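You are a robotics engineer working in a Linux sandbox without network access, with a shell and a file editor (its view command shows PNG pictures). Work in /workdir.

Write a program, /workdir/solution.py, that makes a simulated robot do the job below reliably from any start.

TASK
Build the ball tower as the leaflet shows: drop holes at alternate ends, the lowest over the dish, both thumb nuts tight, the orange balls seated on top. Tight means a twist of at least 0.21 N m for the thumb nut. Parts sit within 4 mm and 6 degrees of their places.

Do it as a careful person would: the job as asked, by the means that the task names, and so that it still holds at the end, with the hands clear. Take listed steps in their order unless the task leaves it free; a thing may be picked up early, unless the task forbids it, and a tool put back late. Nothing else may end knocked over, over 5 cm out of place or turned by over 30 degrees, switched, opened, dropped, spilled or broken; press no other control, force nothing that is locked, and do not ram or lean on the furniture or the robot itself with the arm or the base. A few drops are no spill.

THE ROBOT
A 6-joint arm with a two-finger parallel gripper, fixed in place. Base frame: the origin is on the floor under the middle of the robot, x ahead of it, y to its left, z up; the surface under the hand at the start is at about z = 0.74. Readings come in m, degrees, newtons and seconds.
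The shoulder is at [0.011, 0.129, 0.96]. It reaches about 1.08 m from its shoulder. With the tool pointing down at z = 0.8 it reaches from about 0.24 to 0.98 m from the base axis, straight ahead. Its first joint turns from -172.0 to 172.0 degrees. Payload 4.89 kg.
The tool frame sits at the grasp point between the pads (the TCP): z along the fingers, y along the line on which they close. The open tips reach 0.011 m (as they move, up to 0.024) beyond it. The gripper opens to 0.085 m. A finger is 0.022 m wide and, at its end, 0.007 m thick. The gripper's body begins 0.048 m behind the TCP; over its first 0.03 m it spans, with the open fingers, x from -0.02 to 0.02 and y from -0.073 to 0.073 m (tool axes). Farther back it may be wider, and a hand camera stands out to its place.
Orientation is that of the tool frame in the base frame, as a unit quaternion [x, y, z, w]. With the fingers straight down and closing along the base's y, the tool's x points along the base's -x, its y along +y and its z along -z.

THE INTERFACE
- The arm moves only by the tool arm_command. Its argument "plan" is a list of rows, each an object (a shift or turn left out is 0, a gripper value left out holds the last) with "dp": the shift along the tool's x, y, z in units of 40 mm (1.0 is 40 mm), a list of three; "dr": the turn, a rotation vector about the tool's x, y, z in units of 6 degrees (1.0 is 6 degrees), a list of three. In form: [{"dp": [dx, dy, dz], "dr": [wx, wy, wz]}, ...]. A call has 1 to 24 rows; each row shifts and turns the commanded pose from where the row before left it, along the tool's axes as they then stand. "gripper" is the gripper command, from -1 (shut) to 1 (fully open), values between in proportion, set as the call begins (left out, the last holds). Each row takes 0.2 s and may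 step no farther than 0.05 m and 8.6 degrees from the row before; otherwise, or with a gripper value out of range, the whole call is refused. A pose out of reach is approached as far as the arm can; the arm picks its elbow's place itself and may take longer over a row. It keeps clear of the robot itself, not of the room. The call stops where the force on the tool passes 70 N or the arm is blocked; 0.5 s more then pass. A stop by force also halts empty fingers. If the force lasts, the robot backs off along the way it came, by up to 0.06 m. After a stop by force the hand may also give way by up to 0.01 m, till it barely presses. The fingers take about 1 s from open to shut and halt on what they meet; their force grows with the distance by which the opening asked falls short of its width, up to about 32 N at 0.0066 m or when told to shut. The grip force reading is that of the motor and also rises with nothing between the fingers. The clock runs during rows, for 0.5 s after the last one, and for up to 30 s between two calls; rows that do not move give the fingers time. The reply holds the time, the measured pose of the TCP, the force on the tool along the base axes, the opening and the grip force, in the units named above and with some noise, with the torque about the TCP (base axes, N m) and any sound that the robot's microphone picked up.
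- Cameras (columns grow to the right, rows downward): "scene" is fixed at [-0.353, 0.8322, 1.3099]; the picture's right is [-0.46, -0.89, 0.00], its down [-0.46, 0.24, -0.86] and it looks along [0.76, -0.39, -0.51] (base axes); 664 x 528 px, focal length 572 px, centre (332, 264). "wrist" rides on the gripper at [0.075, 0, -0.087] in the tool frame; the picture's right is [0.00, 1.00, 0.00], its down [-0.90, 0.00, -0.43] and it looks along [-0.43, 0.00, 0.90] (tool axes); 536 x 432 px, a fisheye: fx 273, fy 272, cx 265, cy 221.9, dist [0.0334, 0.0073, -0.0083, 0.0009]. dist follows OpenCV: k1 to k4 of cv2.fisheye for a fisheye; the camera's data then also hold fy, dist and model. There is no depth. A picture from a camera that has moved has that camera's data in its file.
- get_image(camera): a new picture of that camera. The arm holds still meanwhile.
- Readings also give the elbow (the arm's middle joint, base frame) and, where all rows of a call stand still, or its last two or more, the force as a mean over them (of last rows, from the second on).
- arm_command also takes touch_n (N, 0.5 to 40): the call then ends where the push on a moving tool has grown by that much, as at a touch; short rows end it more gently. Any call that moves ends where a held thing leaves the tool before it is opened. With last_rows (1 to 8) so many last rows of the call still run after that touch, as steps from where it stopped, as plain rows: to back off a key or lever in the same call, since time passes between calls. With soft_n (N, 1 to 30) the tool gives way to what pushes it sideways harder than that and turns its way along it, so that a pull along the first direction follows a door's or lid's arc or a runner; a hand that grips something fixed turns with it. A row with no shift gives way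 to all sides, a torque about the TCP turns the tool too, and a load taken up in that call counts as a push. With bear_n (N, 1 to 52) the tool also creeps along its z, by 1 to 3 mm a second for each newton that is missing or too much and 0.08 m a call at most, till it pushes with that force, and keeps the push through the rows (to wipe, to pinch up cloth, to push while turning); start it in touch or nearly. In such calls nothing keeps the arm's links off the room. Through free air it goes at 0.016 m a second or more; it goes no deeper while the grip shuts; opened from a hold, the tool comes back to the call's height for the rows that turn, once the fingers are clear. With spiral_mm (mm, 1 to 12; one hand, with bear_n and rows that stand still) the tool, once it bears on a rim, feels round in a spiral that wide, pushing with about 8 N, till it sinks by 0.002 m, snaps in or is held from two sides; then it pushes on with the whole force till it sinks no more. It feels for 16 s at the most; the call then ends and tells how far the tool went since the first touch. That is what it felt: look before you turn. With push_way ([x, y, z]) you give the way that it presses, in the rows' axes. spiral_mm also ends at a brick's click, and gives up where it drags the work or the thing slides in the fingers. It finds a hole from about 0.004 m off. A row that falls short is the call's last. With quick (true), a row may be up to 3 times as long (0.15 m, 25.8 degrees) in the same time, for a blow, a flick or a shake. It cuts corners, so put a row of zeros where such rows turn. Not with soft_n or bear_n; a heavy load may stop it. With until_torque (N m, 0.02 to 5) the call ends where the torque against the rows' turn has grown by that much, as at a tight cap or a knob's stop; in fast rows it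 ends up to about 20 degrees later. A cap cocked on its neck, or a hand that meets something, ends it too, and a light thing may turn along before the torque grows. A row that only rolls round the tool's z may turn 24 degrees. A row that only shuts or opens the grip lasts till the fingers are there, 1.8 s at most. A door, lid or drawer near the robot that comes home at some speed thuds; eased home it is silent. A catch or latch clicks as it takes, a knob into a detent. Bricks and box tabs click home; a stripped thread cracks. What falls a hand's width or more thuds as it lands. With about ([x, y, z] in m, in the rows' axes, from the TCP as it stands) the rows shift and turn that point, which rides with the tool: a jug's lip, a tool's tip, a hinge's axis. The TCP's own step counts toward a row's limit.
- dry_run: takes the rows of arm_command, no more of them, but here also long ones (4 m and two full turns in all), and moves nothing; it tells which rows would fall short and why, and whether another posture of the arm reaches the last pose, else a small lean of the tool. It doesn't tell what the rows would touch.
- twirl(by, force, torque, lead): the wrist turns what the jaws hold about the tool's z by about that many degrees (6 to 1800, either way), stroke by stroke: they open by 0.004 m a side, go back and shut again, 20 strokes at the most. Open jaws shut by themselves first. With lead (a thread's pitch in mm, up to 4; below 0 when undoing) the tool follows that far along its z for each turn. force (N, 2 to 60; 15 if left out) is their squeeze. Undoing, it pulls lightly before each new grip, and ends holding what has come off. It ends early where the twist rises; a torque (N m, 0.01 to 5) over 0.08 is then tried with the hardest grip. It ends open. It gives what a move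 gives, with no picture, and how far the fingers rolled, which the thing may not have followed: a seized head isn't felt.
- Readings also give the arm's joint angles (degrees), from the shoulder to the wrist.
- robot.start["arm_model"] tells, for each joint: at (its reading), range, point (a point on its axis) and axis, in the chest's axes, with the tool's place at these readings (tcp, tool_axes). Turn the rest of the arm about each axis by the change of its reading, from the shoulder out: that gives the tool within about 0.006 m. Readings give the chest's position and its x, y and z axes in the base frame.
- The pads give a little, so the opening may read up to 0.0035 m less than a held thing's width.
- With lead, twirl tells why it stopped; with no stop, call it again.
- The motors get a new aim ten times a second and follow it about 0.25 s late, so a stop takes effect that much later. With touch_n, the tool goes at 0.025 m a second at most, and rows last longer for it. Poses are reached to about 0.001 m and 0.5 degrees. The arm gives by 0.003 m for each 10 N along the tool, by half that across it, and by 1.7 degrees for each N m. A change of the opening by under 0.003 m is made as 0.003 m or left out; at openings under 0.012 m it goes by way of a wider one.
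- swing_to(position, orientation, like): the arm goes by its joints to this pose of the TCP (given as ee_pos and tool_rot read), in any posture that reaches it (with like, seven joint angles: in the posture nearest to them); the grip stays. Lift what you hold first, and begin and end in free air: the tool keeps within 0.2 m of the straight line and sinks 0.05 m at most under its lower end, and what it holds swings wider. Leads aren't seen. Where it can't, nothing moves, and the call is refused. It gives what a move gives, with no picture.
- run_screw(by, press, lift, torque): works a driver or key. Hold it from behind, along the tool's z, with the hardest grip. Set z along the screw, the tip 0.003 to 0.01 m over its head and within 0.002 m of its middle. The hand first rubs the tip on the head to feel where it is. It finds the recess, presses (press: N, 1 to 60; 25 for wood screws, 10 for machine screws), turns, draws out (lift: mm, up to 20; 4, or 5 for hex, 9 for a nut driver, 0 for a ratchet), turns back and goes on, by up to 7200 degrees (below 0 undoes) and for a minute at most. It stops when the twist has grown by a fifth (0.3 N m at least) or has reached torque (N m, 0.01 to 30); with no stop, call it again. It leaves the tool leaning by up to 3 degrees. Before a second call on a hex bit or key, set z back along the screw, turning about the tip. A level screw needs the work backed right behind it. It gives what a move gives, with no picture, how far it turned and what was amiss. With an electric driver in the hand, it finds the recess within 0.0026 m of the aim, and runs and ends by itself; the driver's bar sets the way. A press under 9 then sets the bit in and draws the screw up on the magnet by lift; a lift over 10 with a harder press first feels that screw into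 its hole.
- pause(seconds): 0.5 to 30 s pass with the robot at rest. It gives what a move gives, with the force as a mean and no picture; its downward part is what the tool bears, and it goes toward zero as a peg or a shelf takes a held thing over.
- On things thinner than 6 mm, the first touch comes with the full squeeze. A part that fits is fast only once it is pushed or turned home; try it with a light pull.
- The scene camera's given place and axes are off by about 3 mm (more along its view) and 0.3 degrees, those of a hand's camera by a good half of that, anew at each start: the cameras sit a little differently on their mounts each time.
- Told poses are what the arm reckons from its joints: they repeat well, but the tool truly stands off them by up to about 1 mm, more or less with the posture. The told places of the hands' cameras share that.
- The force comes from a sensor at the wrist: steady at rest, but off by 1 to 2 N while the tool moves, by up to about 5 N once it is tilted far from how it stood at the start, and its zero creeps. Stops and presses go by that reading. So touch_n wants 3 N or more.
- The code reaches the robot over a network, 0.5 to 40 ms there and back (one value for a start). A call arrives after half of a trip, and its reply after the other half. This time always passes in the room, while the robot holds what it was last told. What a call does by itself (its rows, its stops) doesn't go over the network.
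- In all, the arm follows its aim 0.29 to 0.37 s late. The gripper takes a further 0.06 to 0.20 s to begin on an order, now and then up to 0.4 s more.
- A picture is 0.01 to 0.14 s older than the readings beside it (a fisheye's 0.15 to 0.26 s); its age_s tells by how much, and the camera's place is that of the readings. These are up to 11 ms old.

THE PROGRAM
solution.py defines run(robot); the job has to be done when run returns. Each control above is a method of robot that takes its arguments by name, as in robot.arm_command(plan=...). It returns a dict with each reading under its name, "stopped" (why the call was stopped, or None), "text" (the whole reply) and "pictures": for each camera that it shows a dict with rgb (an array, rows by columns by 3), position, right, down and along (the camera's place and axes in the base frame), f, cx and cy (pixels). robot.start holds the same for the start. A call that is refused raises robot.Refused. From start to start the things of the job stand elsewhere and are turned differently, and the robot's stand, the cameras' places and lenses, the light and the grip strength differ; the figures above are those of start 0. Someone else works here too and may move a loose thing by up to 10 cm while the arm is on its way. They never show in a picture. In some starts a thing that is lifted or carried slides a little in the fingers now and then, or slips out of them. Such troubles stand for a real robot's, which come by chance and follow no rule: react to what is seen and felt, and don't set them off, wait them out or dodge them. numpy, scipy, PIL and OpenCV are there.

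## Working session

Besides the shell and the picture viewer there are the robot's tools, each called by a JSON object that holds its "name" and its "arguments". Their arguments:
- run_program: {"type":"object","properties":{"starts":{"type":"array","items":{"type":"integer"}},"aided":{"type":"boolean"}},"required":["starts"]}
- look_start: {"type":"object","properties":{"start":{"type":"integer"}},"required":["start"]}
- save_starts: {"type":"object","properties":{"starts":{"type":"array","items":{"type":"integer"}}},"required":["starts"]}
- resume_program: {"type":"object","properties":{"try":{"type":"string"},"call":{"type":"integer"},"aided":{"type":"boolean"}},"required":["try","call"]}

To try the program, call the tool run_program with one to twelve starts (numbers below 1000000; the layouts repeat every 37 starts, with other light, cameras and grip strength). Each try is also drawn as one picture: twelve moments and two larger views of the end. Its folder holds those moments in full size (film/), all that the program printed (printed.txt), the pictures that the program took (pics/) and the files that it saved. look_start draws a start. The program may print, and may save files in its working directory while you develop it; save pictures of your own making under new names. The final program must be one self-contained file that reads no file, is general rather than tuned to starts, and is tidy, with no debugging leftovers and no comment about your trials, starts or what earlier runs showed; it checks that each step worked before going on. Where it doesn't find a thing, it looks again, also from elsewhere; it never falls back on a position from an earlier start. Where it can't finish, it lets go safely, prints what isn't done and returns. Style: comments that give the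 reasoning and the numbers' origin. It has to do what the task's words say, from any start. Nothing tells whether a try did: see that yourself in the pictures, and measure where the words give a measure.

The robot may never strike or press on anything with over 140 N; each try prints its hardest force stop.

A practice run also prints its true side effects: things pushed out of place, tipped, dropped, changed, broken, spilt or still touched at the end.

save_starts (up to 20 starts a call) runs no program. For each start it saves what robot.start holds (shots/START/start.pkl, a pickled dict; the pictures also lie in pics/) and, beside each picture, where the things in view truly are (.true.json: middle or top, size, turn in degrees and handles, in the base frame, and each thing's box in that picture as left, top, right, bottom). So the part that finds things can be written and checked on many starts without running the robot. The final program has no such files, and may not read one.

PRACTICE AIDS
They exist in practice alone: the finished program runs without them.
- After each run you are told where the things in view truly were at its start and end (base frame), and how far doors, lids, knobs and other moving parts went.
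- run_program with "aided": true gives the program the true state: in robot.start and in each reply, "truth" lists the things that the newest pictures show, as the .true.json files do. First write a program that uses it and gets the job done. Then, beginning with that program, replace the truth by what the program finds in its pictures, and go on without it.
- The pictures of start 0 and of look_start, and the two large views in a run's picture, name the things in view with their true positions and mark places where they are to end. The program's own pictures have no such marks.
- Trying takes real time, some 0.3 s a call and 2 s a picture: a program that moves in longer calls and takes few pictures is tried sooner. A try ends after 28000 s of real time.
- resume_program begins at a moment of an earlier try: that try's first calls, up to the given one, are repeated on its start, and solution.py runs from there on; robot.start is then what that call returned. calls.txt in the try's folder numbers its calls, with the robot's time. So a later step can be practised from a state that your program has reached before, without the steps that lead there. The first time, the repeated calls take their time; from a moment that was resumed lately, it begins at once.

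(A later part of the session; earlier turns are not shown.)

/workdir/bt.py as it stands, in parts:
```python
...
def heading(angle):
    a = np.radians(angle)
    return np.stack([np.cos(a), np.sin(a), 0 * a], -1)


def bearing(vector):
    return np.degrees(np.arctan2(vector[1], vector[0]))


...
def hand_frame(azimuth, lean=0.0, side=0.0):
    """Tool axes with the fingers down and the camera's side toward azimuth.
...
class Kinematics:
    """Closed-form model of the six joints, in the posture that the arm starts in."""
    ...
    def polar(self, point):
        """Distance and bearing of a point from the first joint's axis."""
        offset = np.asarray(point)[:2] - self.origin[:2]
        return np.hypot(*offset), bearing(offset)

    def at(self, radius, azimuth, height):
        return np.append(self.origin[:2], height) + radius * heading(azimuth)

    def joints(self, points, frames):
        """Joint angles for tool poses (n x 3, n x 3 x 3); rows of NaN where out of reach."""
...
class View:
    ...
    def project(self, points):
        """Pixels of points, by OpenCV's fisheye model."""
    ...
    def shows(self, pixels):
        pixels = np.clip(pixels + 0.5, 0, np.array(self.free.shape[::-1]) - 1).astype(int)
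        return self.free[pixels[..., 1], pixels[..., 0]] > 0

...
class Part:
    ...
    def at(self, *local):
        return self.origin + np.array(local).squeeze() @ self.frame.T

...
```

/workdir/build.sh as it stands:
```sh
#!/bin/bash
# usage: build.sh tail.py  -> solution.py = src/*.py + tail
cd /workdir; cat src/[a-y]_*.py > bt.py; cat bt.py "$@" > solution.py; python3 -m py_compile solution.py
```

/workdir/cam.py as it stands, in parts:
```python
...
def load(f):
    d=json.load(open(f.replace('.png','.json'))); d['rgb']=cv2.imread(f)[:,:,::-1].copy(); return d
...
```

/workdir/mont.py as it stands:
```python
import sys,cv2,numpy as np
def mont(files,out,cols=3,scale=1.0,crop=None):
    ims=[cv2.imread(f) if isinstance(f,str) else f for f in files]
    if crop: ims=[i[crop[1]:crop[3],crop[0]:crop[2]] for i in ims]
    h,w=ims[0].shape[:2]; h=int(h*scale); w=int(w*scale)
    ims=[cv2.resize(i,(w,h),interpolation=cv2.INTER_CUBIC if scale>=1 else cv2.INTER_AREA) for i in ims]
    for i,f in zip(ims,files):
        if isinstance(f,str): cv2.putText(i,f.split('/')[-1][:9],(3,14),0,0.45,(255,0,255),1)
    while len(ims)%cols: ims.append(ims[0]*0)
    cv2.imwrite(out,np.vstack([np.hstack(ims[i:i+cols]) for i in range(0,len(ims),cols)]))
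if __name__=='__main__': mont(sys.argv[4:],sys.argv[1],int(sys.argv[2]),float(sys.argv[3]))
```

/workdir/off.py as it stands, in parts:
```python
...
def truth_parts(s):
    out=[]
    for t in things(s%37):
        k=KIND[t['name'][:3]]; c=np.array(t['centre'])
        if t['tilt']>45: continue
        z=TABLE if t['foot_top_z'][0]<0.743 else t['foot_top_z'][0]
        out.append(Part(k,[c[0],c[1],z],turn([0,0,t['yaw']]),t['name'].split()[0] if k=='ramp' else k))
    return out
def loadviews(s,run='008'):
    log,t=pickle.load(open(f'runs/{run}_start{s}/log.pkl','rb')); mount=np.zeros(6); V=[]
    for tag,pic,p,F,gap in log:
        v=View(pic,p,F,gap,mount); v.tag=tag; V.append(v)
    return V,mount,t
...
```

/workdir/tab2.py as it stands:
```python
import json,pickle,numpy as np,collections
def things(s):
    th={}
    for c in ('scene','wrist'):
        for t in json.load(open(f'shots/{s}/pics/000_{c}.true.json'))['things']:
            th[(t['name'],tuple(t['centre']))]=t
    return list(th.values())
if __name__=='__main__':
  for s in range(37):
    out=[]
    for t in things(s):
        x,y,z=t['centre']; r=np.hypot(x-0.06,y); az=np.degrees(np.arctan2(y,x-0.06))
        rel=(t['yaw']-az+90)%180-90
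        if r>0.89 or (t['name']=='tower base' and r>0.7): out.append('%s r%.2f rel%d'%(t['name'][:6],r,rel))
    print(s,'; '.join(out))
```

```bash
cd /workdir; cat src/c_vision.py off.py
```

```text
# --------------------------------------------------------------------------------------
# Pictures, outlines of the parts, and fitting the one to the other
# --------------------------------------------------------------------------------------

class View:
    """A wrist picture. mount is the shared correction of the camera's told place and axes."""

    def __init__(self, picture, tcp, frame, gap, mount):
        self.data, self.mount = picture, mount
        self.tcp, self.frame = tcp, frame
        self.told_axes = np.column_stack([picture["right"], picture["down"], picture["along"]])
        self.image = cv2.GaussianBlur(picture["rgb"].astype(np.float32), (0, 0), 0.6)
        self.update()
        self.free = self.unhidden(gap)

    def update(self):
        self.eye = self.data["position"] + self.told_axes @ self.mount[:3]
        self.axes = self.told_axes @ turn(self.mount[3:6])

    def project(self, points):
        """Pixels of points, by OpenCV's fisheye model."""
        d = self.data
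        local = (points - self.eye) @ self.axes
        radius = np.hypot(local[..., 0], local[..., 1])
        angle = np.minimum(np.arctan2(radius, local[..., 2]), 1.4)
        scale = angle * np.polyval([*d["dist"][::-1], 1], angle ** 2) / np.maximum(radius, 1e-9)
        return local[..., :2] * scale[..., None] * [d["f"], d["fy"]] + [d["cx"], d["cy"]]

    def unhidden(self, gap):
        """Mask of the pixels that show the room, not the hand or the lens's dark corners."""
        mask = np.zeros(self.image.shape[:2], np.uint8)
        cv2.circle(mask, (int(self.data["cx"]), int(self.data["cy"])), int(1.08 * self.data["f"]), 1, -1)
        mask[:3], mask[-3:], mask[:, :3], mask[:, -3:] = 0, 0, 0, 0
        tip, half = tip_reach(gap), gap / 2
        # Boxes round a finger, the links behind it, and the palm: x reach, y from and to, z from and to.
        boxes = [(0.0115, half, half + 0.009, tip - 0.04, tip), (0.009, half, half + 0.017, tip - 0.04, tip - 0.012),
                 (0.02, half - 0.002, half + 0.046, tip - 0.06, tip - 0.038),
                 (0.02, half / 2 - 0.004, 0.073, -0.07, tip - 0.056), (0.021, 0, 0.04, -0.07, -0.05)]
        for (x, y0, y1, z0, z1), sign in itertools.product(boxes, (1, -1)):
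            corners = np.array(list(itertools.product((-x, x), (sign * y0, sign * y1), (z0, z1))))
            pixels = self.project(self.tcp + corners @ self.frame.T)
            cv2.fillConvexPoly(mask, cv2.convexHull(np.int32(pixels + 0.5)), 0)
        return cv2.erode(mask, np.ones((3, 3), np.uint8))

    def shows(self, pixels):
        pixels = np.clip(pixels + 0.5, 0, np.array(self.free.shape[::-1]) - 1).astype(int)
        return self.free[pixels[..., 1], pixels[..., 0]] > 0

    def colours(self, pixels):
        flat = np.float32(pixels).reshape(-1, pixels.shape[-2], 2)
        return cv2.remap(self.image, flat, None, cv2.INTER_LINEAR).reshape(*pixels.shape[:-1], 3)


# An outline is a table with a row for each sample: the point, the direction along the
# edge, and its style. A hole is darker on the left of that direction, seen from outside.
EDGE, HOLE, PRINT = 0, 1, 2


def segment(a, b, count, style=EDGE):
    a, b = np.array(a, float), np.array(b, float)
    points = a + ((np.arange(count) + 0.5) / count)[:, None] * (b - a)
    return np.column_stack([points, np.tile(unit(b - a), (count, 1)), np.full(count, style)])


def arc(centre, radius, count, style=EDGE, middle=0.0, span=360.0):
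    angles = middle + span * ((np.arange(count) + 0.5) / count - 0.5)
    return np.column_stack([centre + radius * heading(angles), heading(angles + 90), np.full(count, style)])


def slab_outline(eye, size, thickness):
    """Top edges of a slab, and the bottom edges of those sides that the eye sees."""
    corners = np.array([(1, -1, 0), (1, 1, 0), (-1, 1, 0), (-1, -1, 0)]) * size / 2 + size[2] * UP
    rows = []
    for a, b in zip(corners, np.roll(corners, -1, 0)):
        top = segment(a, b, int(np.linalg.norm(b - a) / 0.007) + 3)
        sight = eye - top[:, :3]
        # The angle that the side fills. Under 0.009 (2.5 px) its two edges blur into one.
        width = thickness * (sight @ np.cross(top[0, 3:6], UP)) / np.sum(sight ** 2, 1)
        bottom = top[width > 0.009]
        bottom[:, 2] -= thickness
        rows += [top[(width < 0.001) | (width > 0.009)], bottom]
    return np.vstack(rows)


def tube_outline(eye, radius, height, bore, count=24, style=HOLE):
    """A tube that stands on the origin: its two sides, its rims, and the bore's mouth."""
    toward, off = bearing(eye), np.hypot(*eye[:2])
    near = np.degrees(np.arccos(min(1, radius / max(off, 1e-6))))
    rows = []
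    for z, facing in ((height, eye[2] - height), (0, -eye[2])):
        rise = facing / np.linalg.norm(eye - z * UP)
        if rise > 0.2:
            mouth = arc(z * UP, bore, count * 2 // 3, style)
            mouth[:, 3:6] *= 1 if z else -1
            rows += [arc(z * UP, radius, count), mouth]
        elif near > 30:
            rows.append(arc(z * UP, radius, count // 3, EDGE, toward, 1.5 * near))
    sides = int(height * off / np.linalg.norm(eye) / 0.003)
    if near > 30 and sides:
        rows += [segment(foot, foot + height * UP, sides) for foot in radius * heading(toward + np.array([near, -near]))]
    return np.vstack(rows)


def ball_outline(eye, radius=0.0095):
    sight = eye - radius * UP
    axis = unit(sight)
    side = unit(np.cross(axis, [0.3, 1, 0]))
    frame = np.column_stack([side, np.cross(axis, side), axis])
    sine = radius / np.linalg.norm(sight)
    rows = arc(radius * sine * UP, radius * np.sqrt(1 - sine ** 2), 24)
    return np.column_stack([rows[:, :3] @ frame.T + radius * UP, rows[:, 3:6] @ frame.T, rows[:, 6]])


def ramp_outline(eye):
    top = RAMP_SIZE[2]
    rows = [slab_outline(eye, np.array(RAMP_SIZE), top)]
    rows += [arc([x, 0, top], 0.0045, 12, HOLE) for x in (-ROD_X, ROD_X)]
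    # The channel: square at its shallow end, round about the drop hole.
    rows += [segment([-0.081, 0.0105, top], [-0.081, -0.0105, top], 6), arc([RING_X, 0, top], 0.0105, 12, HOLE, 0, 170)]
    rows += [segment([-0.06, y, top], [RING_X, y, top], 14) for y in (-0.0105, 0.0105)]
    return np.vstack(rows)


def bar_outline(eye):
    top = BAR_SIZE[2]
    holes = [(-ROD_X, 0.0045), (ROD_X, 0.0045), (FUNNEL_X, 0.014), (SEATS_X[0], 0.006), (SEATS_X[1], 0.006)]
    return np.vstack([slab_outline(eye, np.array(BAR_SIZE), BAR_PLATE)]
                     + [arc([x, 0, top], radius, int(8 + 1200 * radius), HOLE) for x, radius in holes])


def base_outline(eye):
    top = BASE_SIZE[2]
    return np.vstack([slab_outline(eye, np.array(BASE_SIZE), top), arc([RING_X, 0, top], RING_RADIUS, 40, PRINT)])


OUTLINES = {
    "base": base_outline,
    "ramp": ramp_outline,
    "bar": bar_outline,
    "spacer": lambda eye: tube_outline(eye, 0.009, 0.024, 0.0047),
    "nut": lambda eye: tube_outline(eye, 0.015, 0.010, 0.0045),
    "dish": lambda eye: tube_outline(eye, 0.024, 0.016, 0.021, 36, EDGE),
    "funnel": lambda eye: np.vstack([arc(0.024 * UP, 0.024, 36), arc(0.024 * UP, 0.021, 24)]),
    "ball": ball_outline,
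}


class Part:
    """A thing of the kit. Its origin is the middle of its underside; long parts lie along their x."""

    def __init__(self, kind, origin, frame=np.eye(3), name=None):
        self.kind, self.name = kind, name or kind
        self.origin, self.frame = np.array(origin, float), frame
        self.match = 0.0

    def at(self, *local):
        return self.origin + np.array(local).squeeze() @ self.frame.T

    def moved(self, change, pivot=None):
        """A copy, shifted by change[:3] and turned by change[3:] (base axes) about a point."""
        pivot = self.origin if pivot is None else pivot
        spin = turn(change[3:])
        return Part(self.kind, pivot + change[:3] + spin @ (self.origin - pivot), spin @ self.frame, self.name)

    @property
    def yaw(self):
        return bearing(self.frame[:, 0])


def find_edges(part, view, reach):
    """Looks for the part's outline within reach pixels of where it should be.

    Gives, for the samples in view: their places on the part, the edge's normal in the
    picture, the pixel where the edge was found, its distance in pixels, and its clarity (0 to 1).
    """
    rows = OUTLINES[part.kind]((view.eye - part.origin) @ part.frame)
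    pixels = view.project(part.at(rows[:, :3]))
    along = unit(view.project(part.at(rows[:, :3] + 1e-4 * rows[:, 3:6])) - pixels)
    normal = along[:, ::-1] * [-1, 1]
    seen = view.shows(pixels + 2 * normal) & view.shows(pixels - 2 * normal)
    rows, pixels, normal = rows[seen], pixels[seen], normal[seen]
    if not len(rows):
        return np.zeros((0, 3)), normal, pixels, np.zeros(0), np.zeros(0)
    steps = np.arange(-np.ceil(2 * reach) - 5, np.ceil(2 * reach) + 6) / 2
    probes = pixels[:, None] + steps[None, :, None] * normal[:, None]
    profile = view.colours(probes)
    slope = profile[:, 5:-3] - profile[:, 3:-5]
    dip = (profile[:, 8:] + profile[:, :-8]).mean(2) / 2 - profile[:, 4:-4].mean(2)
    style = rows[:, 6:]
    strength = np.where(style == EDGE, np.sqrt(np.mean(slope ** 2, 2)), np.where(style == HOLE, slope.mean(2), dip))
    strength = np.maximum(strength, 0) * view.shows(probes[:, 4:-4])
    steps = steps[4:-4]
    peak = (strength[:, 1:-1] >= strength[:, :-2]) & (strength[:, 1:-1] >= strength[:, 2:])
    best = 1 + np.argmax(peak * np.sqrt(strength[:, 1:-1]) * np.exp(-(steps[1:-1] / reach) ** 2), 1)
    index = np.arange(len(rows))
    before, top, after = (strength[index, best + k] for k in (-1, 0, 1))
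    offset = steps[best] + np.clip(0.25 * (before - after) / np.minimum(before - 2 * top + after, -1e-6), -0.25, 0.25)
    # Grain alone gives slopes of about 2 grey levels a pixel, a plain edge 8 and more.
    clarity = np.clip((top - 2) / 6, 0, 1) * peak[index, best - 1]
    return rows[:, :3], normal, pixels + offset[:, None] * normal, offset, clarity


def misses(part, view, edges):
    places, normal, found = edges[:3]
    return np.sum((view.project(part.at(places).reshape(-1, 3)) - found) * normal, 1)


def edge_weights(edges, reach):
    offset, clarity = edges[3:]
    return np.sqrt(clarity / (1 + (offset / (0.35 * reach)) ** 2))


def match(part, views):
    """The share of the outline that has a clear edge within about a pixel."""
    edges = [find_edges(part, view, 1.5) for view in views]
    hits = np.concatenate([e[4] * np.exp(-(e[3] / 0.9) ** 2) for e in edges])
    return hits.sum() / (len(hits) + 4)


# Ways in which a part may differ from a guess: one row for each, scaled by how much is likely.
ON_TABLE = np.diag([0.02, 0.02, 0, 0, 0, 10.0])[[0, 1, 5]]


def fit(part, views, freedom=ON_TABLE, reaches=(6, 4, 2.5, 1.5, 1.5), pivot=None):
    """Moves a copy of the part till its outline lies on the edges in the pictures."""
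    amount = np.zeros(len(freedom))
    for reach in reaches:
        trials = [part.moved((amount + 1e-3 * nudge) @ freedom, pivot) for nudge in np.eye(len(freedom) + 1, len(freedom), -1)]
        rows = []
        for view in views:
            edges = find_edges(trials[0], view, reach)
            rows.append(np.column_stack([misses(trial, view, edges) for trial in trials]) * edge_weights(edges, reach)[:, None])
        rows = np.vstack(rows)
        slopes = (rows[:, 1:] - rows[:, :1]) / 1e-3
        amount -= np.linalg.solve(slopes.T @ slopes + np.eye(len(amount)), slopes.T @ rows[:, 0] + amount)
    result = part.moved(amount @ freedom, pivot)
    result.match = match(result, views)
    return result


def calibrate(sightings, mount, reaches=(4, 2.5, 1.5, 1.5, 1.5)):
    """Fits the camera's mount together with the parts; sightings pairs each part with its views."""
    parts = [part for part, _ in sightings]
    views = {view for _, seen_in in sightings for view in seen_in}
    spread = np.array([0.002] * 3 + [0.2] * 3)  # how far the told mount is said to be off
    for reach in reaches:
        edges = [[find_edges(part, view, reach) for view in seen_in] for part, (_, seen_in) in zip(parts, sightings)]
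        weights = [np.concatenate([edge_weights(e, reach) for e in row]) for row in edges]

        def residuals(i, part):
            return weights[i] * np.concatenate([misses(part, view, e) for view, e in zip(sightings[i][1], edges[i])])

        def with_mount(change):
            mount[:] += change * spread
            for view in views:
                view.update()
            return [residuals(i, part) for i, part in enumerate(parts)]

        now = with_mount(np.zeros(6))
        nudged = [with_mount(1e-2 * step) for step in np.diff(np.eye(7, 6, -1), axis=0)]
        # Samples along one edge err alike, so they count for less against what was told.
        normal, right = 9 * np.eye(6 + 3 * len(parts)), np.zeros(6 + 3 * len(parts))
        with_mount(-1e-2 * np.eye(6)[5])
        right[:6] = 9 * mount / spread
        for i, part in enumerate(parts):
            slopes = np.column_stack([row[i] - now[i] for row in nudged]
                                     + [residuals(i, part.moved(1e-2 * way)) - now[i] for way in ON_TABLE]) / 1e-2
            index = np.r_[:6, 6 + 3 * i:9 + 3 * i]
            normal[np.ix_(index, index)] += slopes.T @ slopes
            right[index] += slopes.T @ now[i]
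        change = -np.linalg.solve(normal, right)
        parts = [part.moved(change[6 + 3 * i:9 + 3 * i] @ ON_TABLE) for i, part in enumerate(parts)]
        with_mount(change[:6])
    return parts
import pickle,glob
from bt import *
from tab2 import things
from mont import mont
np.set_printoptions(precision=2,suppress=True,linewidth=200)
KIND={'tow':'base','cat':'dish','met':'spacer','red':'ramp','yel':'ramp','gre':'ramp','blu':'ramp','top':'bar','ora':'ball'}
def truth_parts(s):
    out=[]
    for t in things(s%37):
        k=KIND[t['name'][:3]]; c=np.array(t['centre'])
        if t['tilt']>45: continue
        z=TABLE if t['foot_top_z'][0]<0.743 else t['foot_top_z'][0]
        out.append(Part(k,[c[0],c[1],z],turn([0,0,t['yaw']]),t['name'].split()[0] if k=='ramp' else k))
    return out
def loadviews(s,run='008'):
    log,t=pickle.load(open(f'runs/{run}_start{s}/log.pkl','rb')); mount=np.zeros(6); V=[]
    for tag,pic,p,F,gap in log:
        v=View(pic,p,F,gap,mount); v.tag=tag; V.append(v)
    return V,mount,t
def draw(view,parts,k=3,box=None,mask=False):
    im=view.data['rgb'][:,:,::-1].copy()
    if mask: im[view.free==0]=im[view.free==0]//2+np.array([90,0,60],np.uint8)
    im=cv2.resize(im,None,fx=k,fy=k,interpolation=cv2.INTER_CUBIC)
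    for p in parts:
        rows=OUTLINES[p.kind]((view.eye-p.origin)@p.frame)
        for u in view.project(p.at(rows[:,:3])): cv2.circle(im,tuple(np.int32((u+.5)*k*8-4)),8,(255,255,0),-1,cv2.LINE_AA,3)
    if box is not None:
        c=(view.project(np.array(box[0]))+.5)*k; im=cv2.getRectSubPix(im,(box[1],box[2]),(float(c[0]),float(c[1])))
    return im
def near_views(part,V,maxang=40):
    out=[]
    for v in V:
        d=v.eye-part.origin
        if np.degrees(np.arctan2(np.hypot(*d[:2]),d[2]))<maxang and v.shows(v.project(part.origin)): out.append(v)
    return out
```

```bash
cd /workdir; cat t/survey.py t/exp.py x0.py cam.py mont.py tab2.py; ls runs; ls runs/008_start0 | head; ls start0/pics
```

```text
def run(robot):
    import pickle
    arm=Arm(robot); kin=arm.kin
    sc=robot.start['pictures']['scene']
    aim=sc['position']+sc['along']*(0.85-sc['position'][2])/sc['along'][2]
    az0=kin.polar(aim)[1]; log=[]
    def pic(tag):
        r=robot.get_image(camera='wrist'); log.append((tag,r['pictures']['wrist'],arm.p,arm.frame,arm.gap))
    def look(p,F,tag):
        q=kin.joints(p,F)[0]
        if np.isnan(q[0]): return
        arm.through(joint_line(arm.q,q),still=3); pic(tag)
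    arm.line([*arm.p[:2],1.07])
    for d in (-48,-30,-12,6,24,42): look(kin.at(0.55,az0+d,1.06),hand_frame(az0+d+180),'s')
    for d in (39,26,13,0,-13,-26,-39): look(kin.at(0.8,az0+d,1.06),hand_frame(az0+d+180),'s')
    T=robot.start['truth']
    b=[t for t in T if t['name']=='tower base'][0]; c=np.array([*b['centre'][:2],1.0])
    arm.line([*arm.p[:2],1.06])
    for a in (0,90,180,270):
        F=hand_frame(b['yaw']+a); look(c+[0,0,.02]-F[:,0]*0.02,F,'b')
    rods=[c[:2]+s*0.108*heading(b['yaw'])[:2] for s in (1,-1)]
    S=[t for t in T if t['name'].startswith(('metal','orange')) and t['tilt']==0]
    S=sorted(S,key=lambda t:-min(min(np.hypot(*(t['centre'][:2]-r)) for r in rods),0.25)+0.3*kin.polar(t['centre'])[0])
    t=[t for t in S if t['name'].startswith('metal')][0]; p=np.array(t['centre']); az=kin.polar(p)[1]
    solids=[Solid([*r,.85],np.eye(3),[0,0,.113],.004) for r in rods]
    look(np.array([*p[:2],1.05]),hand_frame(az+180-120),'h')
    print(t)
    for z,a in ((.9,-120),(.8,-120),(.8,-40),(.8,40),(.8,120),(.9,120)):
        F=hand_frame(az+180+a); P=np.array([*p[:2],z])+0*F[:,0]; q=kin.joints(P,F)[0]
        if np.isnan(q[0]): continue
        h,g=clearance(kin,joint_line(arm.q,q),hand_balls(0.085),solids)
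        if min(h.min(),g.min())<0.015: continue
        look(P,F,'c')
    for k in range(3):
        arm.line(P,F,still=2); print('settle',np.round((arm.p-P)*1000,1),np.round(turn_between(F,arm.frame),2))
    pickle.dump((log,t),open('log.pkl','wb'))

def run(robot):
    arm=Arm(robot); kin=arm.kin
    w=robot.start['pictures']['wrist']
    P=np.array([.5,.3,1.03]); F=hand_frame(150)
    arm.through(joint_line(arm.q,kin.joints(P,F)[0]),still=3)
    def cam():
        w=robot.get_image(camera='wrist')['pictures']['wrist']; return np.column_stack([w['right'],w['down'],w['along']])
    M=arm.frame.T@cam()
    cp,cF=P.copy(),F.copy(); out=[]; rng=np.random.default_rng(0)
    def step(dp,dr,pic,n=1):
        nonlocal cp,cF
        arm.note(robot.arm_command(plan=[{'dp':list(np.array(dp)/40./n),'dr':list(np.array(dr)/6./n)}]*n+[{'dp':[0,0,0]}]*2))
        cp=cp+cF@np.array(dp)/1000; cF=cF@turn(dr); Fm=cam()@M.T if pic else arm.frame
        out.append(np.r_[(cp-P)*1000,(arm.p-P)*1000,turn_between(F,cF),turn_between(F,Fm)])
    for i in range(60): step(rng.uniform(-4,4,3),[0,0,0],0)
    for i in range(20): step([0,0,rng.uniform(-10,10)],[0,0,0],0)
    for i in range(25): step([0,0,0],[0,0,rng.uniform(-2,2)],1)
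    for i in range(25): step([0,0,0],rng.uniform(-2,2,3),1)
    np.save('out.npy',out)
import numpy as np, os, time, pickle
from scipy.spatial.transform import Rotation as Rot
def down(az, lean=0, side=0):
    a=np.radians(az); x=np.array([np.cos(a),np.sin(a),0]); z=np.array([0,0,-1.]); y=np.cross(z,x)
    return np.column_stack([x,y,z])@Rot.from_rotvec([0,np.radians(lean),0]).as_matrix()@Rot.from_rotvec([np.radians(side),0,0]).as_matrix()
class X:
    def __init__(s,robot): s.robot=robot; s.r=robot.start
    def pose(s): return np.array(s.r['ee_pos']), Rot.from_quat(s.r['tool_rot']).as_matrix()
    def show(s,tag):
        r=s.r; print(tag,r['time_s'],r['ee_pos'],'F',r['contact_force'],'T',r['torque'],'gap',r['finger_gap'],r['grasp_force'],(r['stopped'] or '')[:60],[l for l in r['text'].split('\n') if l.split(':')[0] not in ('time_s','ee_pos','tool_rot','contact_force','torque','finger_gap','grasp_force','joint angles','elbow','chest position','chest axes') and not l.startswith(('joints allow','stopped'))])
    def cmd(s,tag='',**k):
        s.r=s.robot.arm_command(**k); s.show(tag); return s.r
    def go(s,p,R=None,still=2,step=0.04,tag=None,**k):
        p0,R0=s.pose(); p=np.array(p,float)
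        if R is None: R=s.R
        s.R=R
        w=Rot.from_matrix(R0.T@R).as_rotvec()
        n=int(max(1,np.ceil(np.linalg.norm(p-p0)/step),np.ceil(np.degrees(np.linalg.norm(w))/8)))
        rows=[]
        for i in range(n):
            Ri=R0@Rot.from_rotvec(w*i/n).as_matrix()
            rows.append({'dp':(Ri.T@(p-p0)/n/0.04).tolist(),'dr':(np.degrees(w)/n/6).tolist()})
        rows+=[{'dp':[0,0,0]}]*still
        for i in range(0,len(rows),24):
            s.r=s.robot.arm_command(plan=rows[i:i+24],**k)
        p1,R1=s.pose()
        if tag: s.show(tag+' err %s %s'%(np.round((p1-p)*1000,1),np.round(np.degrees(Rot.from_matrix(R1.T@R).as_rotvec()),2)))
    def over(s,p,R,h=1.03,**k):
        p0,R0=s.pose()
        s.go([p0[0],p0[1],h],R0,0); s.go([p[0],p[1],h],R,0); s.go(p,R,**k)
    def grip(s,w,n=5,tag='grip'):
        s.cmd(tag,plan=[{'dp':[0,0,0]}]*n,gripper=float(np.clip(w/0.085*2-1,-1,1)))
    def pic(s,c='wrist'):
        r=s.robot.get_image(camera=c); return r
    def truth(s,name,near=None):
        t=[t for t in s.pic('scene')['truth'] if t['name'].startswith(name)]
        if near is not None: t=sorted(t,key=lambda t:np.hypot(t['centre'][0]-near[0],t['centre'][1]-near[1]))[:1]
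        print('truth',[(q['name'],q['centre'],q['yaw'],q['tilt']) for q in t]); return t
import json,cv2,numpy as np
def load(f):
    d=json.load(open(f.replace('.png','.json'))); d['rgb']=cv2.imread(f)[:,:,::-1].copy(); return d
def proj(d,P):
    R=np.array([d['right'],d['down'],d['along']]); c=(np.asarray(P)-np.array(d['position']))@R.T
    if d.get('model')=='fisheye':
        r=np.hypot(c[...,0],c[...,1]); t=np.arctan2(r,c[...,2]); k=d['dist']; t2=t*t
        s=t*(1+t2*(k[0]+t2*(k[1]+t2*(k[2]+t2*k[3]))))/np.maximum(r,1e-9)
        return np.stack([d['cx']+d['f']*s*c[...,0],d['cy']+d['fy']*s*c[...,1]],-1)
    return np.stack([d['cx']+d['f']*c[...,0]/c[...,2],d['cy']+d['f']*c[...,1]/c[...,2]],-1)
def plane(d,o,u,v,L,W,res,grid=True):
    a=(np.arange(int(L/res))+.5)*res-L/2; b=(np.arange(int(W/res))+.5)*res-W/2
    P=np.array(o)+a[None,:,None]*np.array(u)+b[:,None,None]*np.array(v)
    uv=proj(d,P).astype(np.float32)
    im=cv2.remap(d['rgb'],uv[...,0],uv[...,1],cv2.INTER_CUBIC)[:,:,::-1].copy()
    if grid:
        for k in range(-int(L*50),int(L*50)+1):
            x=int((k*0.01+L/2)/res); cv2.line(im,(x,0),(x,14 if k%5==0 else 7),(255,255,255),1)
        for k in range(-int(W*50),int(W*50)+1):
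            y=int((k*0.01+W/2)/res); cv2.line(im,(0,y),(14 if k%5==0 else 7,y),(255,255,255),1)
    return im
def ortho(d,c,z,yaw,L,W,res,grid=True):
    a=np.radians(yaw); return plane(d,[c[0],c[1],z],[np.cos(a),np.sin(a),0],[np.sin(a),-np.cos(a),0],L,W,res,grid)
import sys,cv2,numpy as np
def mont(files,out,cols=3,scale=1.0,crop=None):
    ims=[cv2.imread(f) if isinstance(f,str) else f for f in files]
    if crop: ims=[i[crop[1]:crop[3],crop[0]:crop[2]] for i in ims]
    h,w=ims[0].shape[:2]; h=int(h*scale); w=int(w*scale)
    ims=[cv2.resize(i,(w,h),interpolation=cv2.INTER_CUBIC if scale>=1 else cv2.INTER_AREA) for i in ims]
    for i,f in zip(ims,files):
        if isinstance(f,str): cv2.putText(i,f.split('/')[-1][:9],(3,14),0,0.45,(255,0,255),1)
    while len(ims)%cols: ims.append(ims[0]*0)
    cv2.imwrite(out,np.vstack([np.hstack(ims[i:i+cols]) for i in range(0,len(ims),cols)]))
if __name__=='__main__': mont(sys.argv[4:],sys.argv[1],int(sys.argv[2]),float(sys.argv[3]))
import json,pickle,numpy as np,collections
def things(s):
    th={}
    for c in ('scene','wrist'):
        for t in json.load(open(f'shots/{s}/pics/000_{c}.true.json'))['things']:
            th[(t['name'],tuple(t['centre']))]=t
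    return list(th.values())
if __name__=='__main__':
  for s in range(37):
    out=[]
    for t in things(s):
        x,y,z=t['centre']; r=np.hypot(x-0.06,y); az=np.degrees(np.arctan2(y,x-0.06))
        rel=(t['yaw']-az+90)%180-90
        if r>0.89 or (t['name']=='tower base' and r>0.7): out.append('%s r%.2f rel%d'%(t['name'][:6],r,rel))
    print(s,'; '.join(out))
002_start1
004_start0
005_start0
006_start0
007_start1
007_start2
007_start3
008_start0
008_start12
008_start13
008_start16
008_start30
008_start5
008_start8
008_start9
009_start0
010_start0
calls.txt
film
film.png
log.pkl
pics
printed.txt
solution.py
000_scene.json
000_scene.png
000_wrist.json
000_wrist.png
```

View /workdir/start0/pics/000_scene.png

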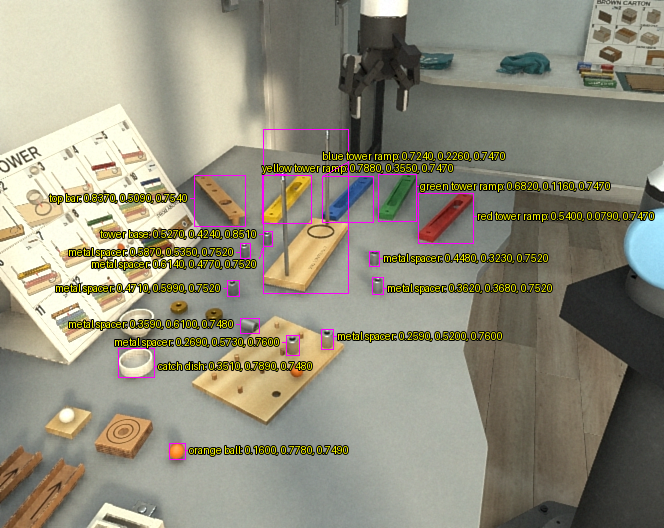

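```bash
cd /workdir; ls runs/004_start0/pics | grep png | tr '\n' ' '; python3 mont.py v/m.png 4 0.6 runs/004_start0/pics/*wrist.png; python3 -c "
import cv2; print(cv2.imread('v/m.png').shape)"; ls v | tr '\n' ' '
```

```text
000_scene.png 000_wrist.png 002_wrist.png 006_wrist.png 012_wrist.png 017_wrist.png 022_wrist.png 027_wrist.png 031_wrist.png 036_wrist.png 040_wrist.png 042_wrist.png 044_wrist.png 045_scene.png (777, 1284, 3)
a.png lay.png m.png m0.png m12.png m18.png m6.png s0.png s1.png 
```

View /workdir/v/m.png

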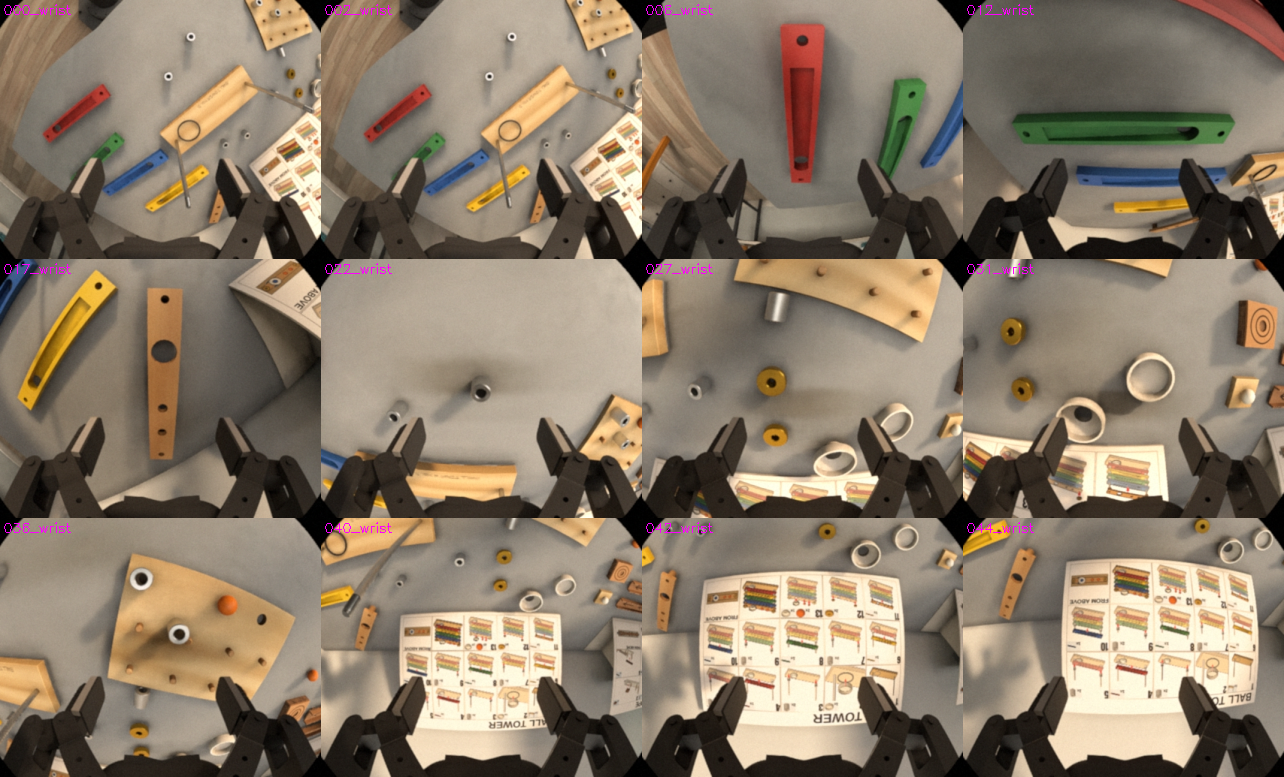

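```bash
cd /workdir; python3 - <<'E'
import cv2,numpy as np
a=cv2.imread('runs/004_start0/pics/042_wrist.png')[::-1,::-1]
a=a[60:345,90:445]
a=cv2.resize(a,None,fx=3,fy=3,interpolation=cv2.INTER_CUBIC)
b=cv2.imread('runs/004_start0/pics/031_wrist.png')[80:320,40:395]
b=cv2.resize(b,None,fx=3,fy=3,interpolation=cv2.INTER_CUBIC)
cv2.imwrite('v/a.png',np.vstack([a,b]))
E
```

```text
(no output)
```

View /workdir/v/a.png

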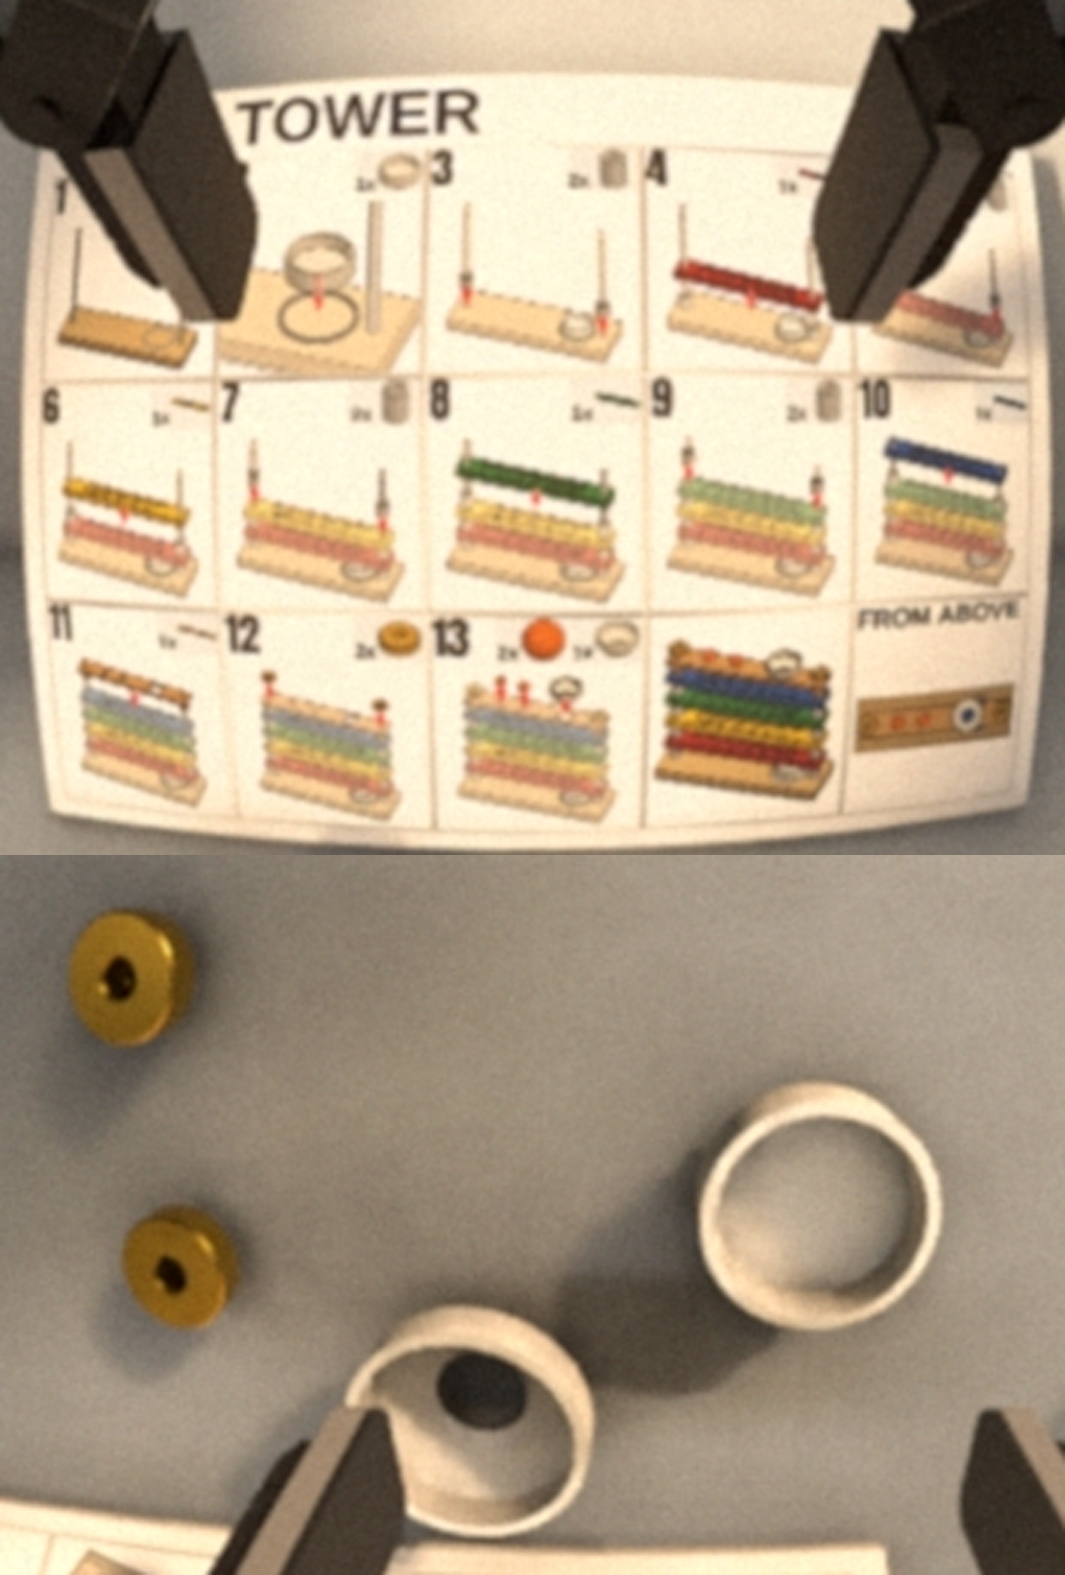

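```bash
cd /workdir; ./build.sh; cat > /tmp/reach.py <<'E'
import sys; sys.path.insert(0,'/workdir')
from off import *
for s in range(37):
    st=pickle.load(open(f'shots/{s}/start.pkl','rb')); kin=Kinematics(st); out=[]
    for p in truth_parts(s):
        r,az=kin.polar(p.origin)
        if p.kind in('ramp','bar'):
            z=.766 if p.kind=='ramp' else .779
            def best(offs,leans):
                for side in range(0,60,2):
                    for lean in leans:
                        for off in offs:
                            for a in (0,180):
                                for sl in (1,-1):
                                  for ss in (1,-1):
                                    F=hand_frame(p.yaw+a,sl*lean,ss*side)
                                    tip=p.at(off,0,0)+[0,0,z-.74-0.022]
                                    P=tip-0.022*F[:,2]
                                    if not np.isnan(kin.joints(P,F)[0,0]): return side,lean,off
                return None
            b=best([0],[0])
            if b[0]>0:
                out.append('%s r%.2f rel%d c0:%s c:%s any:%s'%(p.name[:3],r,(p.yaw-az+90)%180-90,b[0],best([0],[0,10,20,30,40])[:2],best([0,.05,-.05,.1,-.1],[0,20,40])))
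        elif r>0.9: out.append('%s r%.2f'%(p.kind,r))
        if p.kind=='base':
            rr=max(kin.polar(p.at(x,0,0))[0] for x in(.108,-.108)); out.append('base %.2f/%.2f'%(r,rr))
    print(s,'; '.join(out))
E
python3 /tmp/reach.py
```

```text
0 base 0.63/0.64; bar r0.93 rel-31 c0:4 c:(0, 10) any:(0, 0, 0.05)Traceback (most recent call last):
  File "/tmp/reach.py", line 22, in <module>
    if b[0]>0:
       ~^^^
TypeError: 'NoneType' object is not subscriptable
```

```bash
cd /workdir; python3 mont.py v/m.png 5 0.45 $(for s in 1 2 3 4 6 7 8 9 10 11 12 13 16 21 24 26 28 30 34 36; do echo shots/$s/pics/000_scene.png; done)
```

```text
(no output)
```

View /workdir/v/m.png

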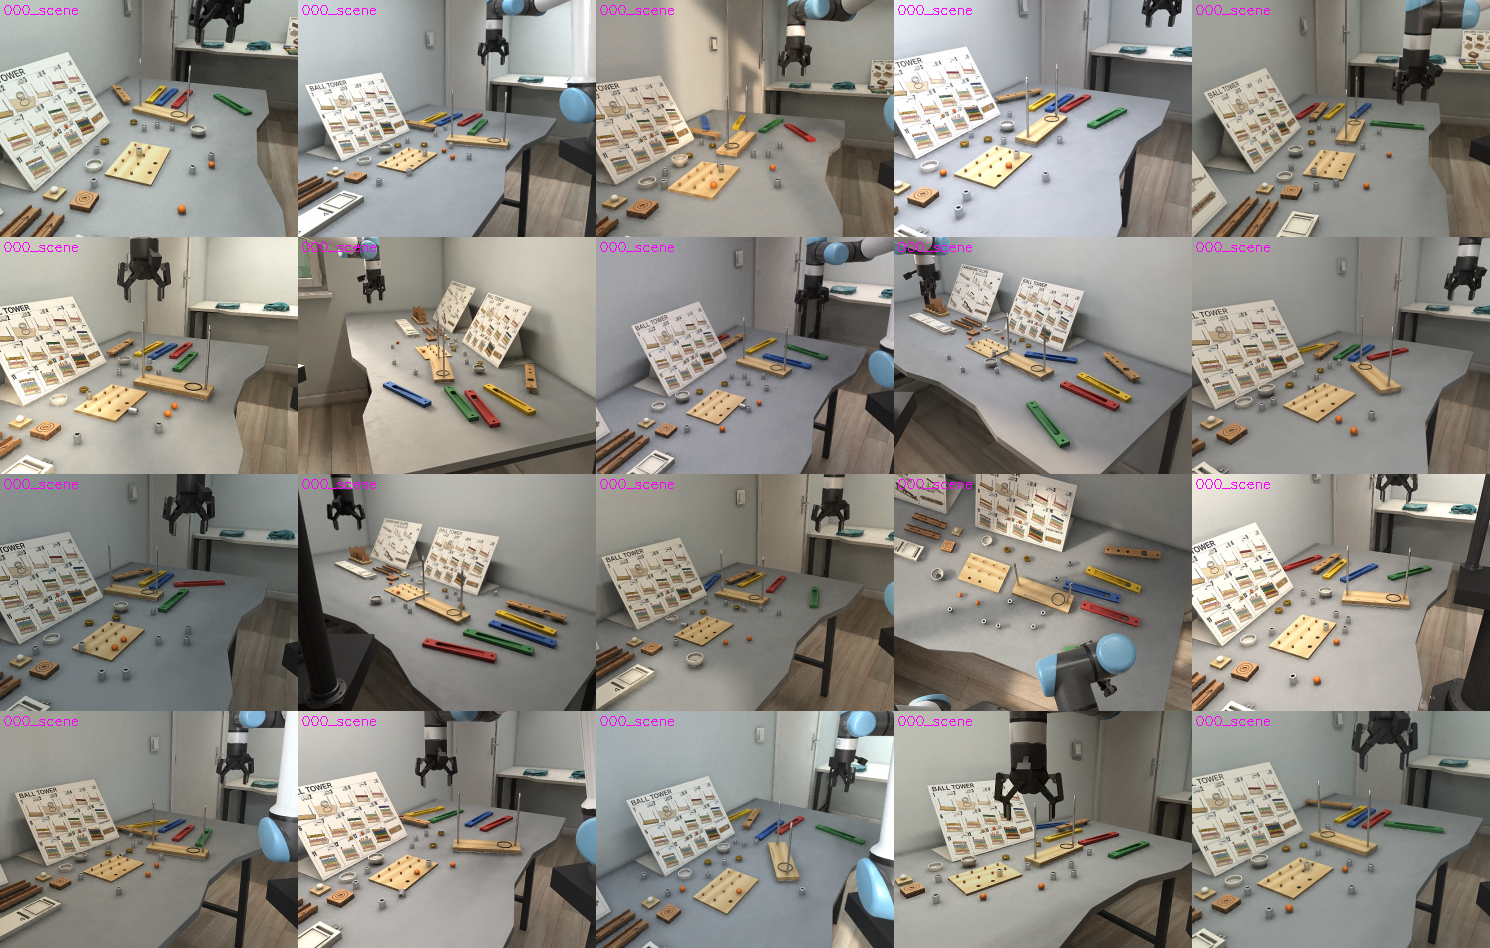

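```bash
cd /workdir; cat > /tmp/reach.py <<'E'
import sys; sys.path.insert(0,'/workdir')
from off import *
for s in range(37):
    st=pickle.load(open(f'shots/{s}/start.pkl','rb')); kin=Kinematics(st); out=[]
    for p in truth_parts(s):
        r,az=kin.polar(p.origin)
        if p.kind in('ramp','bar'):
            z=.766 if p.kind=='ramp' else .779
            def best(offs,leans):
                for side in range(0,60,2):
                    C=list(itertools.product(leans,offs,(0,180),(1,-1),(1,-1)))
                    F=np.array([hand_frame(p.yaw+a,sl*lean,ss*side) for lean,off,a,sl,ss in C])
                    P=np.array([p.at(off,0,0)+[0,0,z-.74-0.022] for lean,off,a,sl,ss in C])-0.022*F[:,:,2]
                    ok=np.where(~np.isnan(kin.joints(P,F)[:,0]))[0]
                    if len(ok): return side,C[ok[0]][0],C[ok[0]][1]
                return (99,0,0)
            b=best([0],[0])
            if b[0]>0:
                out.append('%s r%.2f rel%d c0:%s c:%s any:%s'%(p.name[:3],r,(p.yaw-az+90)%180-90,b[0],best([0],[0,10,20,30,40])[:2],best([0,.05,-.05,.1,-.1],[0,20,40])))
        elif r>0.9: out.append('%s r%.2f'%(p.kind,r))
        if p.kind=='base':
            rr=max(kin.polar(p.at(x,0,0))[0] for x in(.108,-.108)); out.append('B%.2f/%.2f'%(r,rr))
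    print(s,'; '.join(out).replace(', ',','))
E
python3 /tmp/reach.py
```

```text
0 B0.63/0.64; bar r0.93 rel-31 c0:4 c:(0,10) any:(0,0,0.05)
1 B0.74/0.85; bar r1.03 rel-31 c0:99 c:(0,40) any:(0,20,-0.05)
2 B0.48/0.59
3 B0.66/0.69; blu r1.00 rel-37 c0:30 c:(0,30) any:(0,0,0.1)
4 B0.72/0.73; dish r0.96; spacer r0.91; spacer r0.93; bar r1.03 rel78 c0:28 c:(24,20) any:(22,20,0.1); ball r0.91
5 B0.55/0.66; yel r1.01 rel-78 c0:20 c:(18,10) any:(16,0,0.1); bar r1.00 rel-42 c0:28 c:(0,30) any:(0,20,0.05)
6 B0.64/0.66; red r0.96 rel-77 c0:8 c:(4,20) any:(4,0,-0.1)
7 B0.51/0.62
8 B0.71/0.73; dish r0.90; spacer r0.96; spacer r0.90; yel r0.95 rel-51 c0:8 c:(0,10) any:(0,0,0.05); bar r1.06 rel76 c0:38 c:(32,20) any:(28,20,0.1)
9 B0.64/0.75; red r1.04 rel-82 c0:30 c:(28,10) any:(26,0,-0.1); bar r0.94 rel-75 c0:6 c:(0,30) any:(0,20,-0.05)
10 B0.63/0.65; bar r0.95 rel83 c0:8 c:(6,20) any:(6,0,0.1)
11 B0.60/0.69; dish r0.92; yel r1.02 rel84 c0:26 c:(24,10) any:(24,0,0.05); bar r0.93 rel-68 c0:2 c:(0,10) any:(0,0,-0.05)
12 B0.80/0.90; bar r0.99 rel-87 c0:18 c:(18,0) any:(16,20,-0.1)
13 B0.56/0.58
14 B0.58/0.60
15 B0.62/0.73; yel r0.92 rel-71 c0:2 c:(0,10) any:(0,0,-0.05); bar r0.99 rel-84 c0:16 c:(14,20) any:(14,0,0.05)
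16 B0.79/0.90; dish r0.94; yel r0.93 rel-70 c0:4 c:(0,10) any:(0,0,-0.05); blu r1.06 rel-62 c0:44 c:(26,40) any:(14,40,0.1); bar r0.99 rel-78 c0:18 c:(14,20) any:(12,20,-0.05)
17 B0.56/0.66
18 B0.43/0.54; spacer r0.91
19 B0.50/0.60
20 B0.62/0.71; dish r0.91; spacer r0.92; bar r1.05 rel-22 c0:99 c:(0,40) any:(0,20,0.1)
21 B0.68/0.70; bar r1.06 rel-56 c0:46 c:(20,40) any:(6,40,-0.1)
22 B0.65/0.76; spacer r0.92; yel r0.99 rel-59 c0:20 c:(2,40) any:(0,20,0.1)
23 B0.74/0.76; dish r0.95; yel r0.95 rel-70 c0:8 c:(0,20) any:(0,0,-0.1); bar r1.02 rel-68 c0:26 c:(14,40) any:(8,40,0.1)
24 B0.54/0.65; dish r0.99; red r0.95 rel70 c0:6 c:(0,20) any:(0,0,0.1); spacer r0.92
25 B0.68/0.70; spacer r0.97; bar r1.00 rel-28 c0:48 c:(0,30) any:(0,0,0.1)
26 B0.59/0.69; yel r0.99 rel86 c0:16 c:(16,0) any:(16,0,0)
27 B0.66/0.73; yel r1.02 rel-61 c0:26 c:(10,40) any:(0,40,-0.1); spacer r0.91; spacer r0.90; blu r0.94 rel-55 c0:6 c:(0,10) any:(0,0,0.05); bar r1.03 rel-60 c0:30 c:(12,40) any:(2,40,-0.1)
28 B0.44/0.53; yel r0.97 rel-88 c0:12 c:(12,0) any:(10,20,0.1)
29 B0.51/0.61
30 B0.54/0.63; yel r1.02 rel-70 c0:26 c:(18,30) any:(12,40,0.1); bar r0.94 rel-43 c0:6 c:(0,10) any:(0,0,0.05)
31 B0.50/0.61; bar r0.99 rel50 c0:20 c:(0,30) any:(0,20,-0.05)
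32 B0.55/0.58; spacer r0.92; bar r0.99 rel75 c0:18 c:(10,30) any:(8,40,0.1)
33 B0.55/0.66; dish r0.92; spacer r0.92; bar r1.00 rel-45 c0:26 c:(0,30) any:(0,20,-0.05)
34 B0.68/0.71; dish r0.92; blu r1.06 rel-88 c0:36 c:(36,0) any:(36,0,0); bar r0.99 rel-61 c0:20 c:(4,40) any:(0,20,0.1)
35 B0.57/0.58
36 B0.65/0.76; bar r1.03 rel36 c0:99 c:(0,40) any:(0,20,-0.05)
```

```bash
cd /workdir
cat > /tmp/mos.py <<'E'
import sys; sys.path.insert(0,'/workdir')
from off import *
ims=[]
for s in map(int,sys.argv[1:]):
    V,mount,_=loadviews(s); V=[v for v in V if v.tag=='s']
    c=np.mean([v.eye for v in V],0); az=bearing(c-[.06,0,0]); c=np.array([.06,0,0])+0.72*heading(az)
    u,w=heading(az-90),heading(az+180); res=.0016
    a=np.arange(-.75,.75,res); b=np.arange(-.48,.48,res)
    P=np.array([c[0],c[1],.74])+a[None,:,None]*u+b[:,None,None]*w
    acc=0;ws=0
    for v in V:
        px=v.project(P); col=cv2.remap(v.image,np.float32(px),None,cv2.INTER_LINEAR)
        d=v.eye-P; wt=v.shows(px)*np.exp(-(d[...,0]**2+d[...,1]**2)/0.12**2)+1e-30*v.shows(px)
        acc=acc+col*wt[...,None]; ws=ws+wt
    ims.append(np.uint8(acc/(ws[...,None]+1e-38))[:,:,::-1].copy())
mont(ims,'v/m.png',2)
E
python3 /tmp/mos.py 0 8 13 16
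```

```text
(no output)
```

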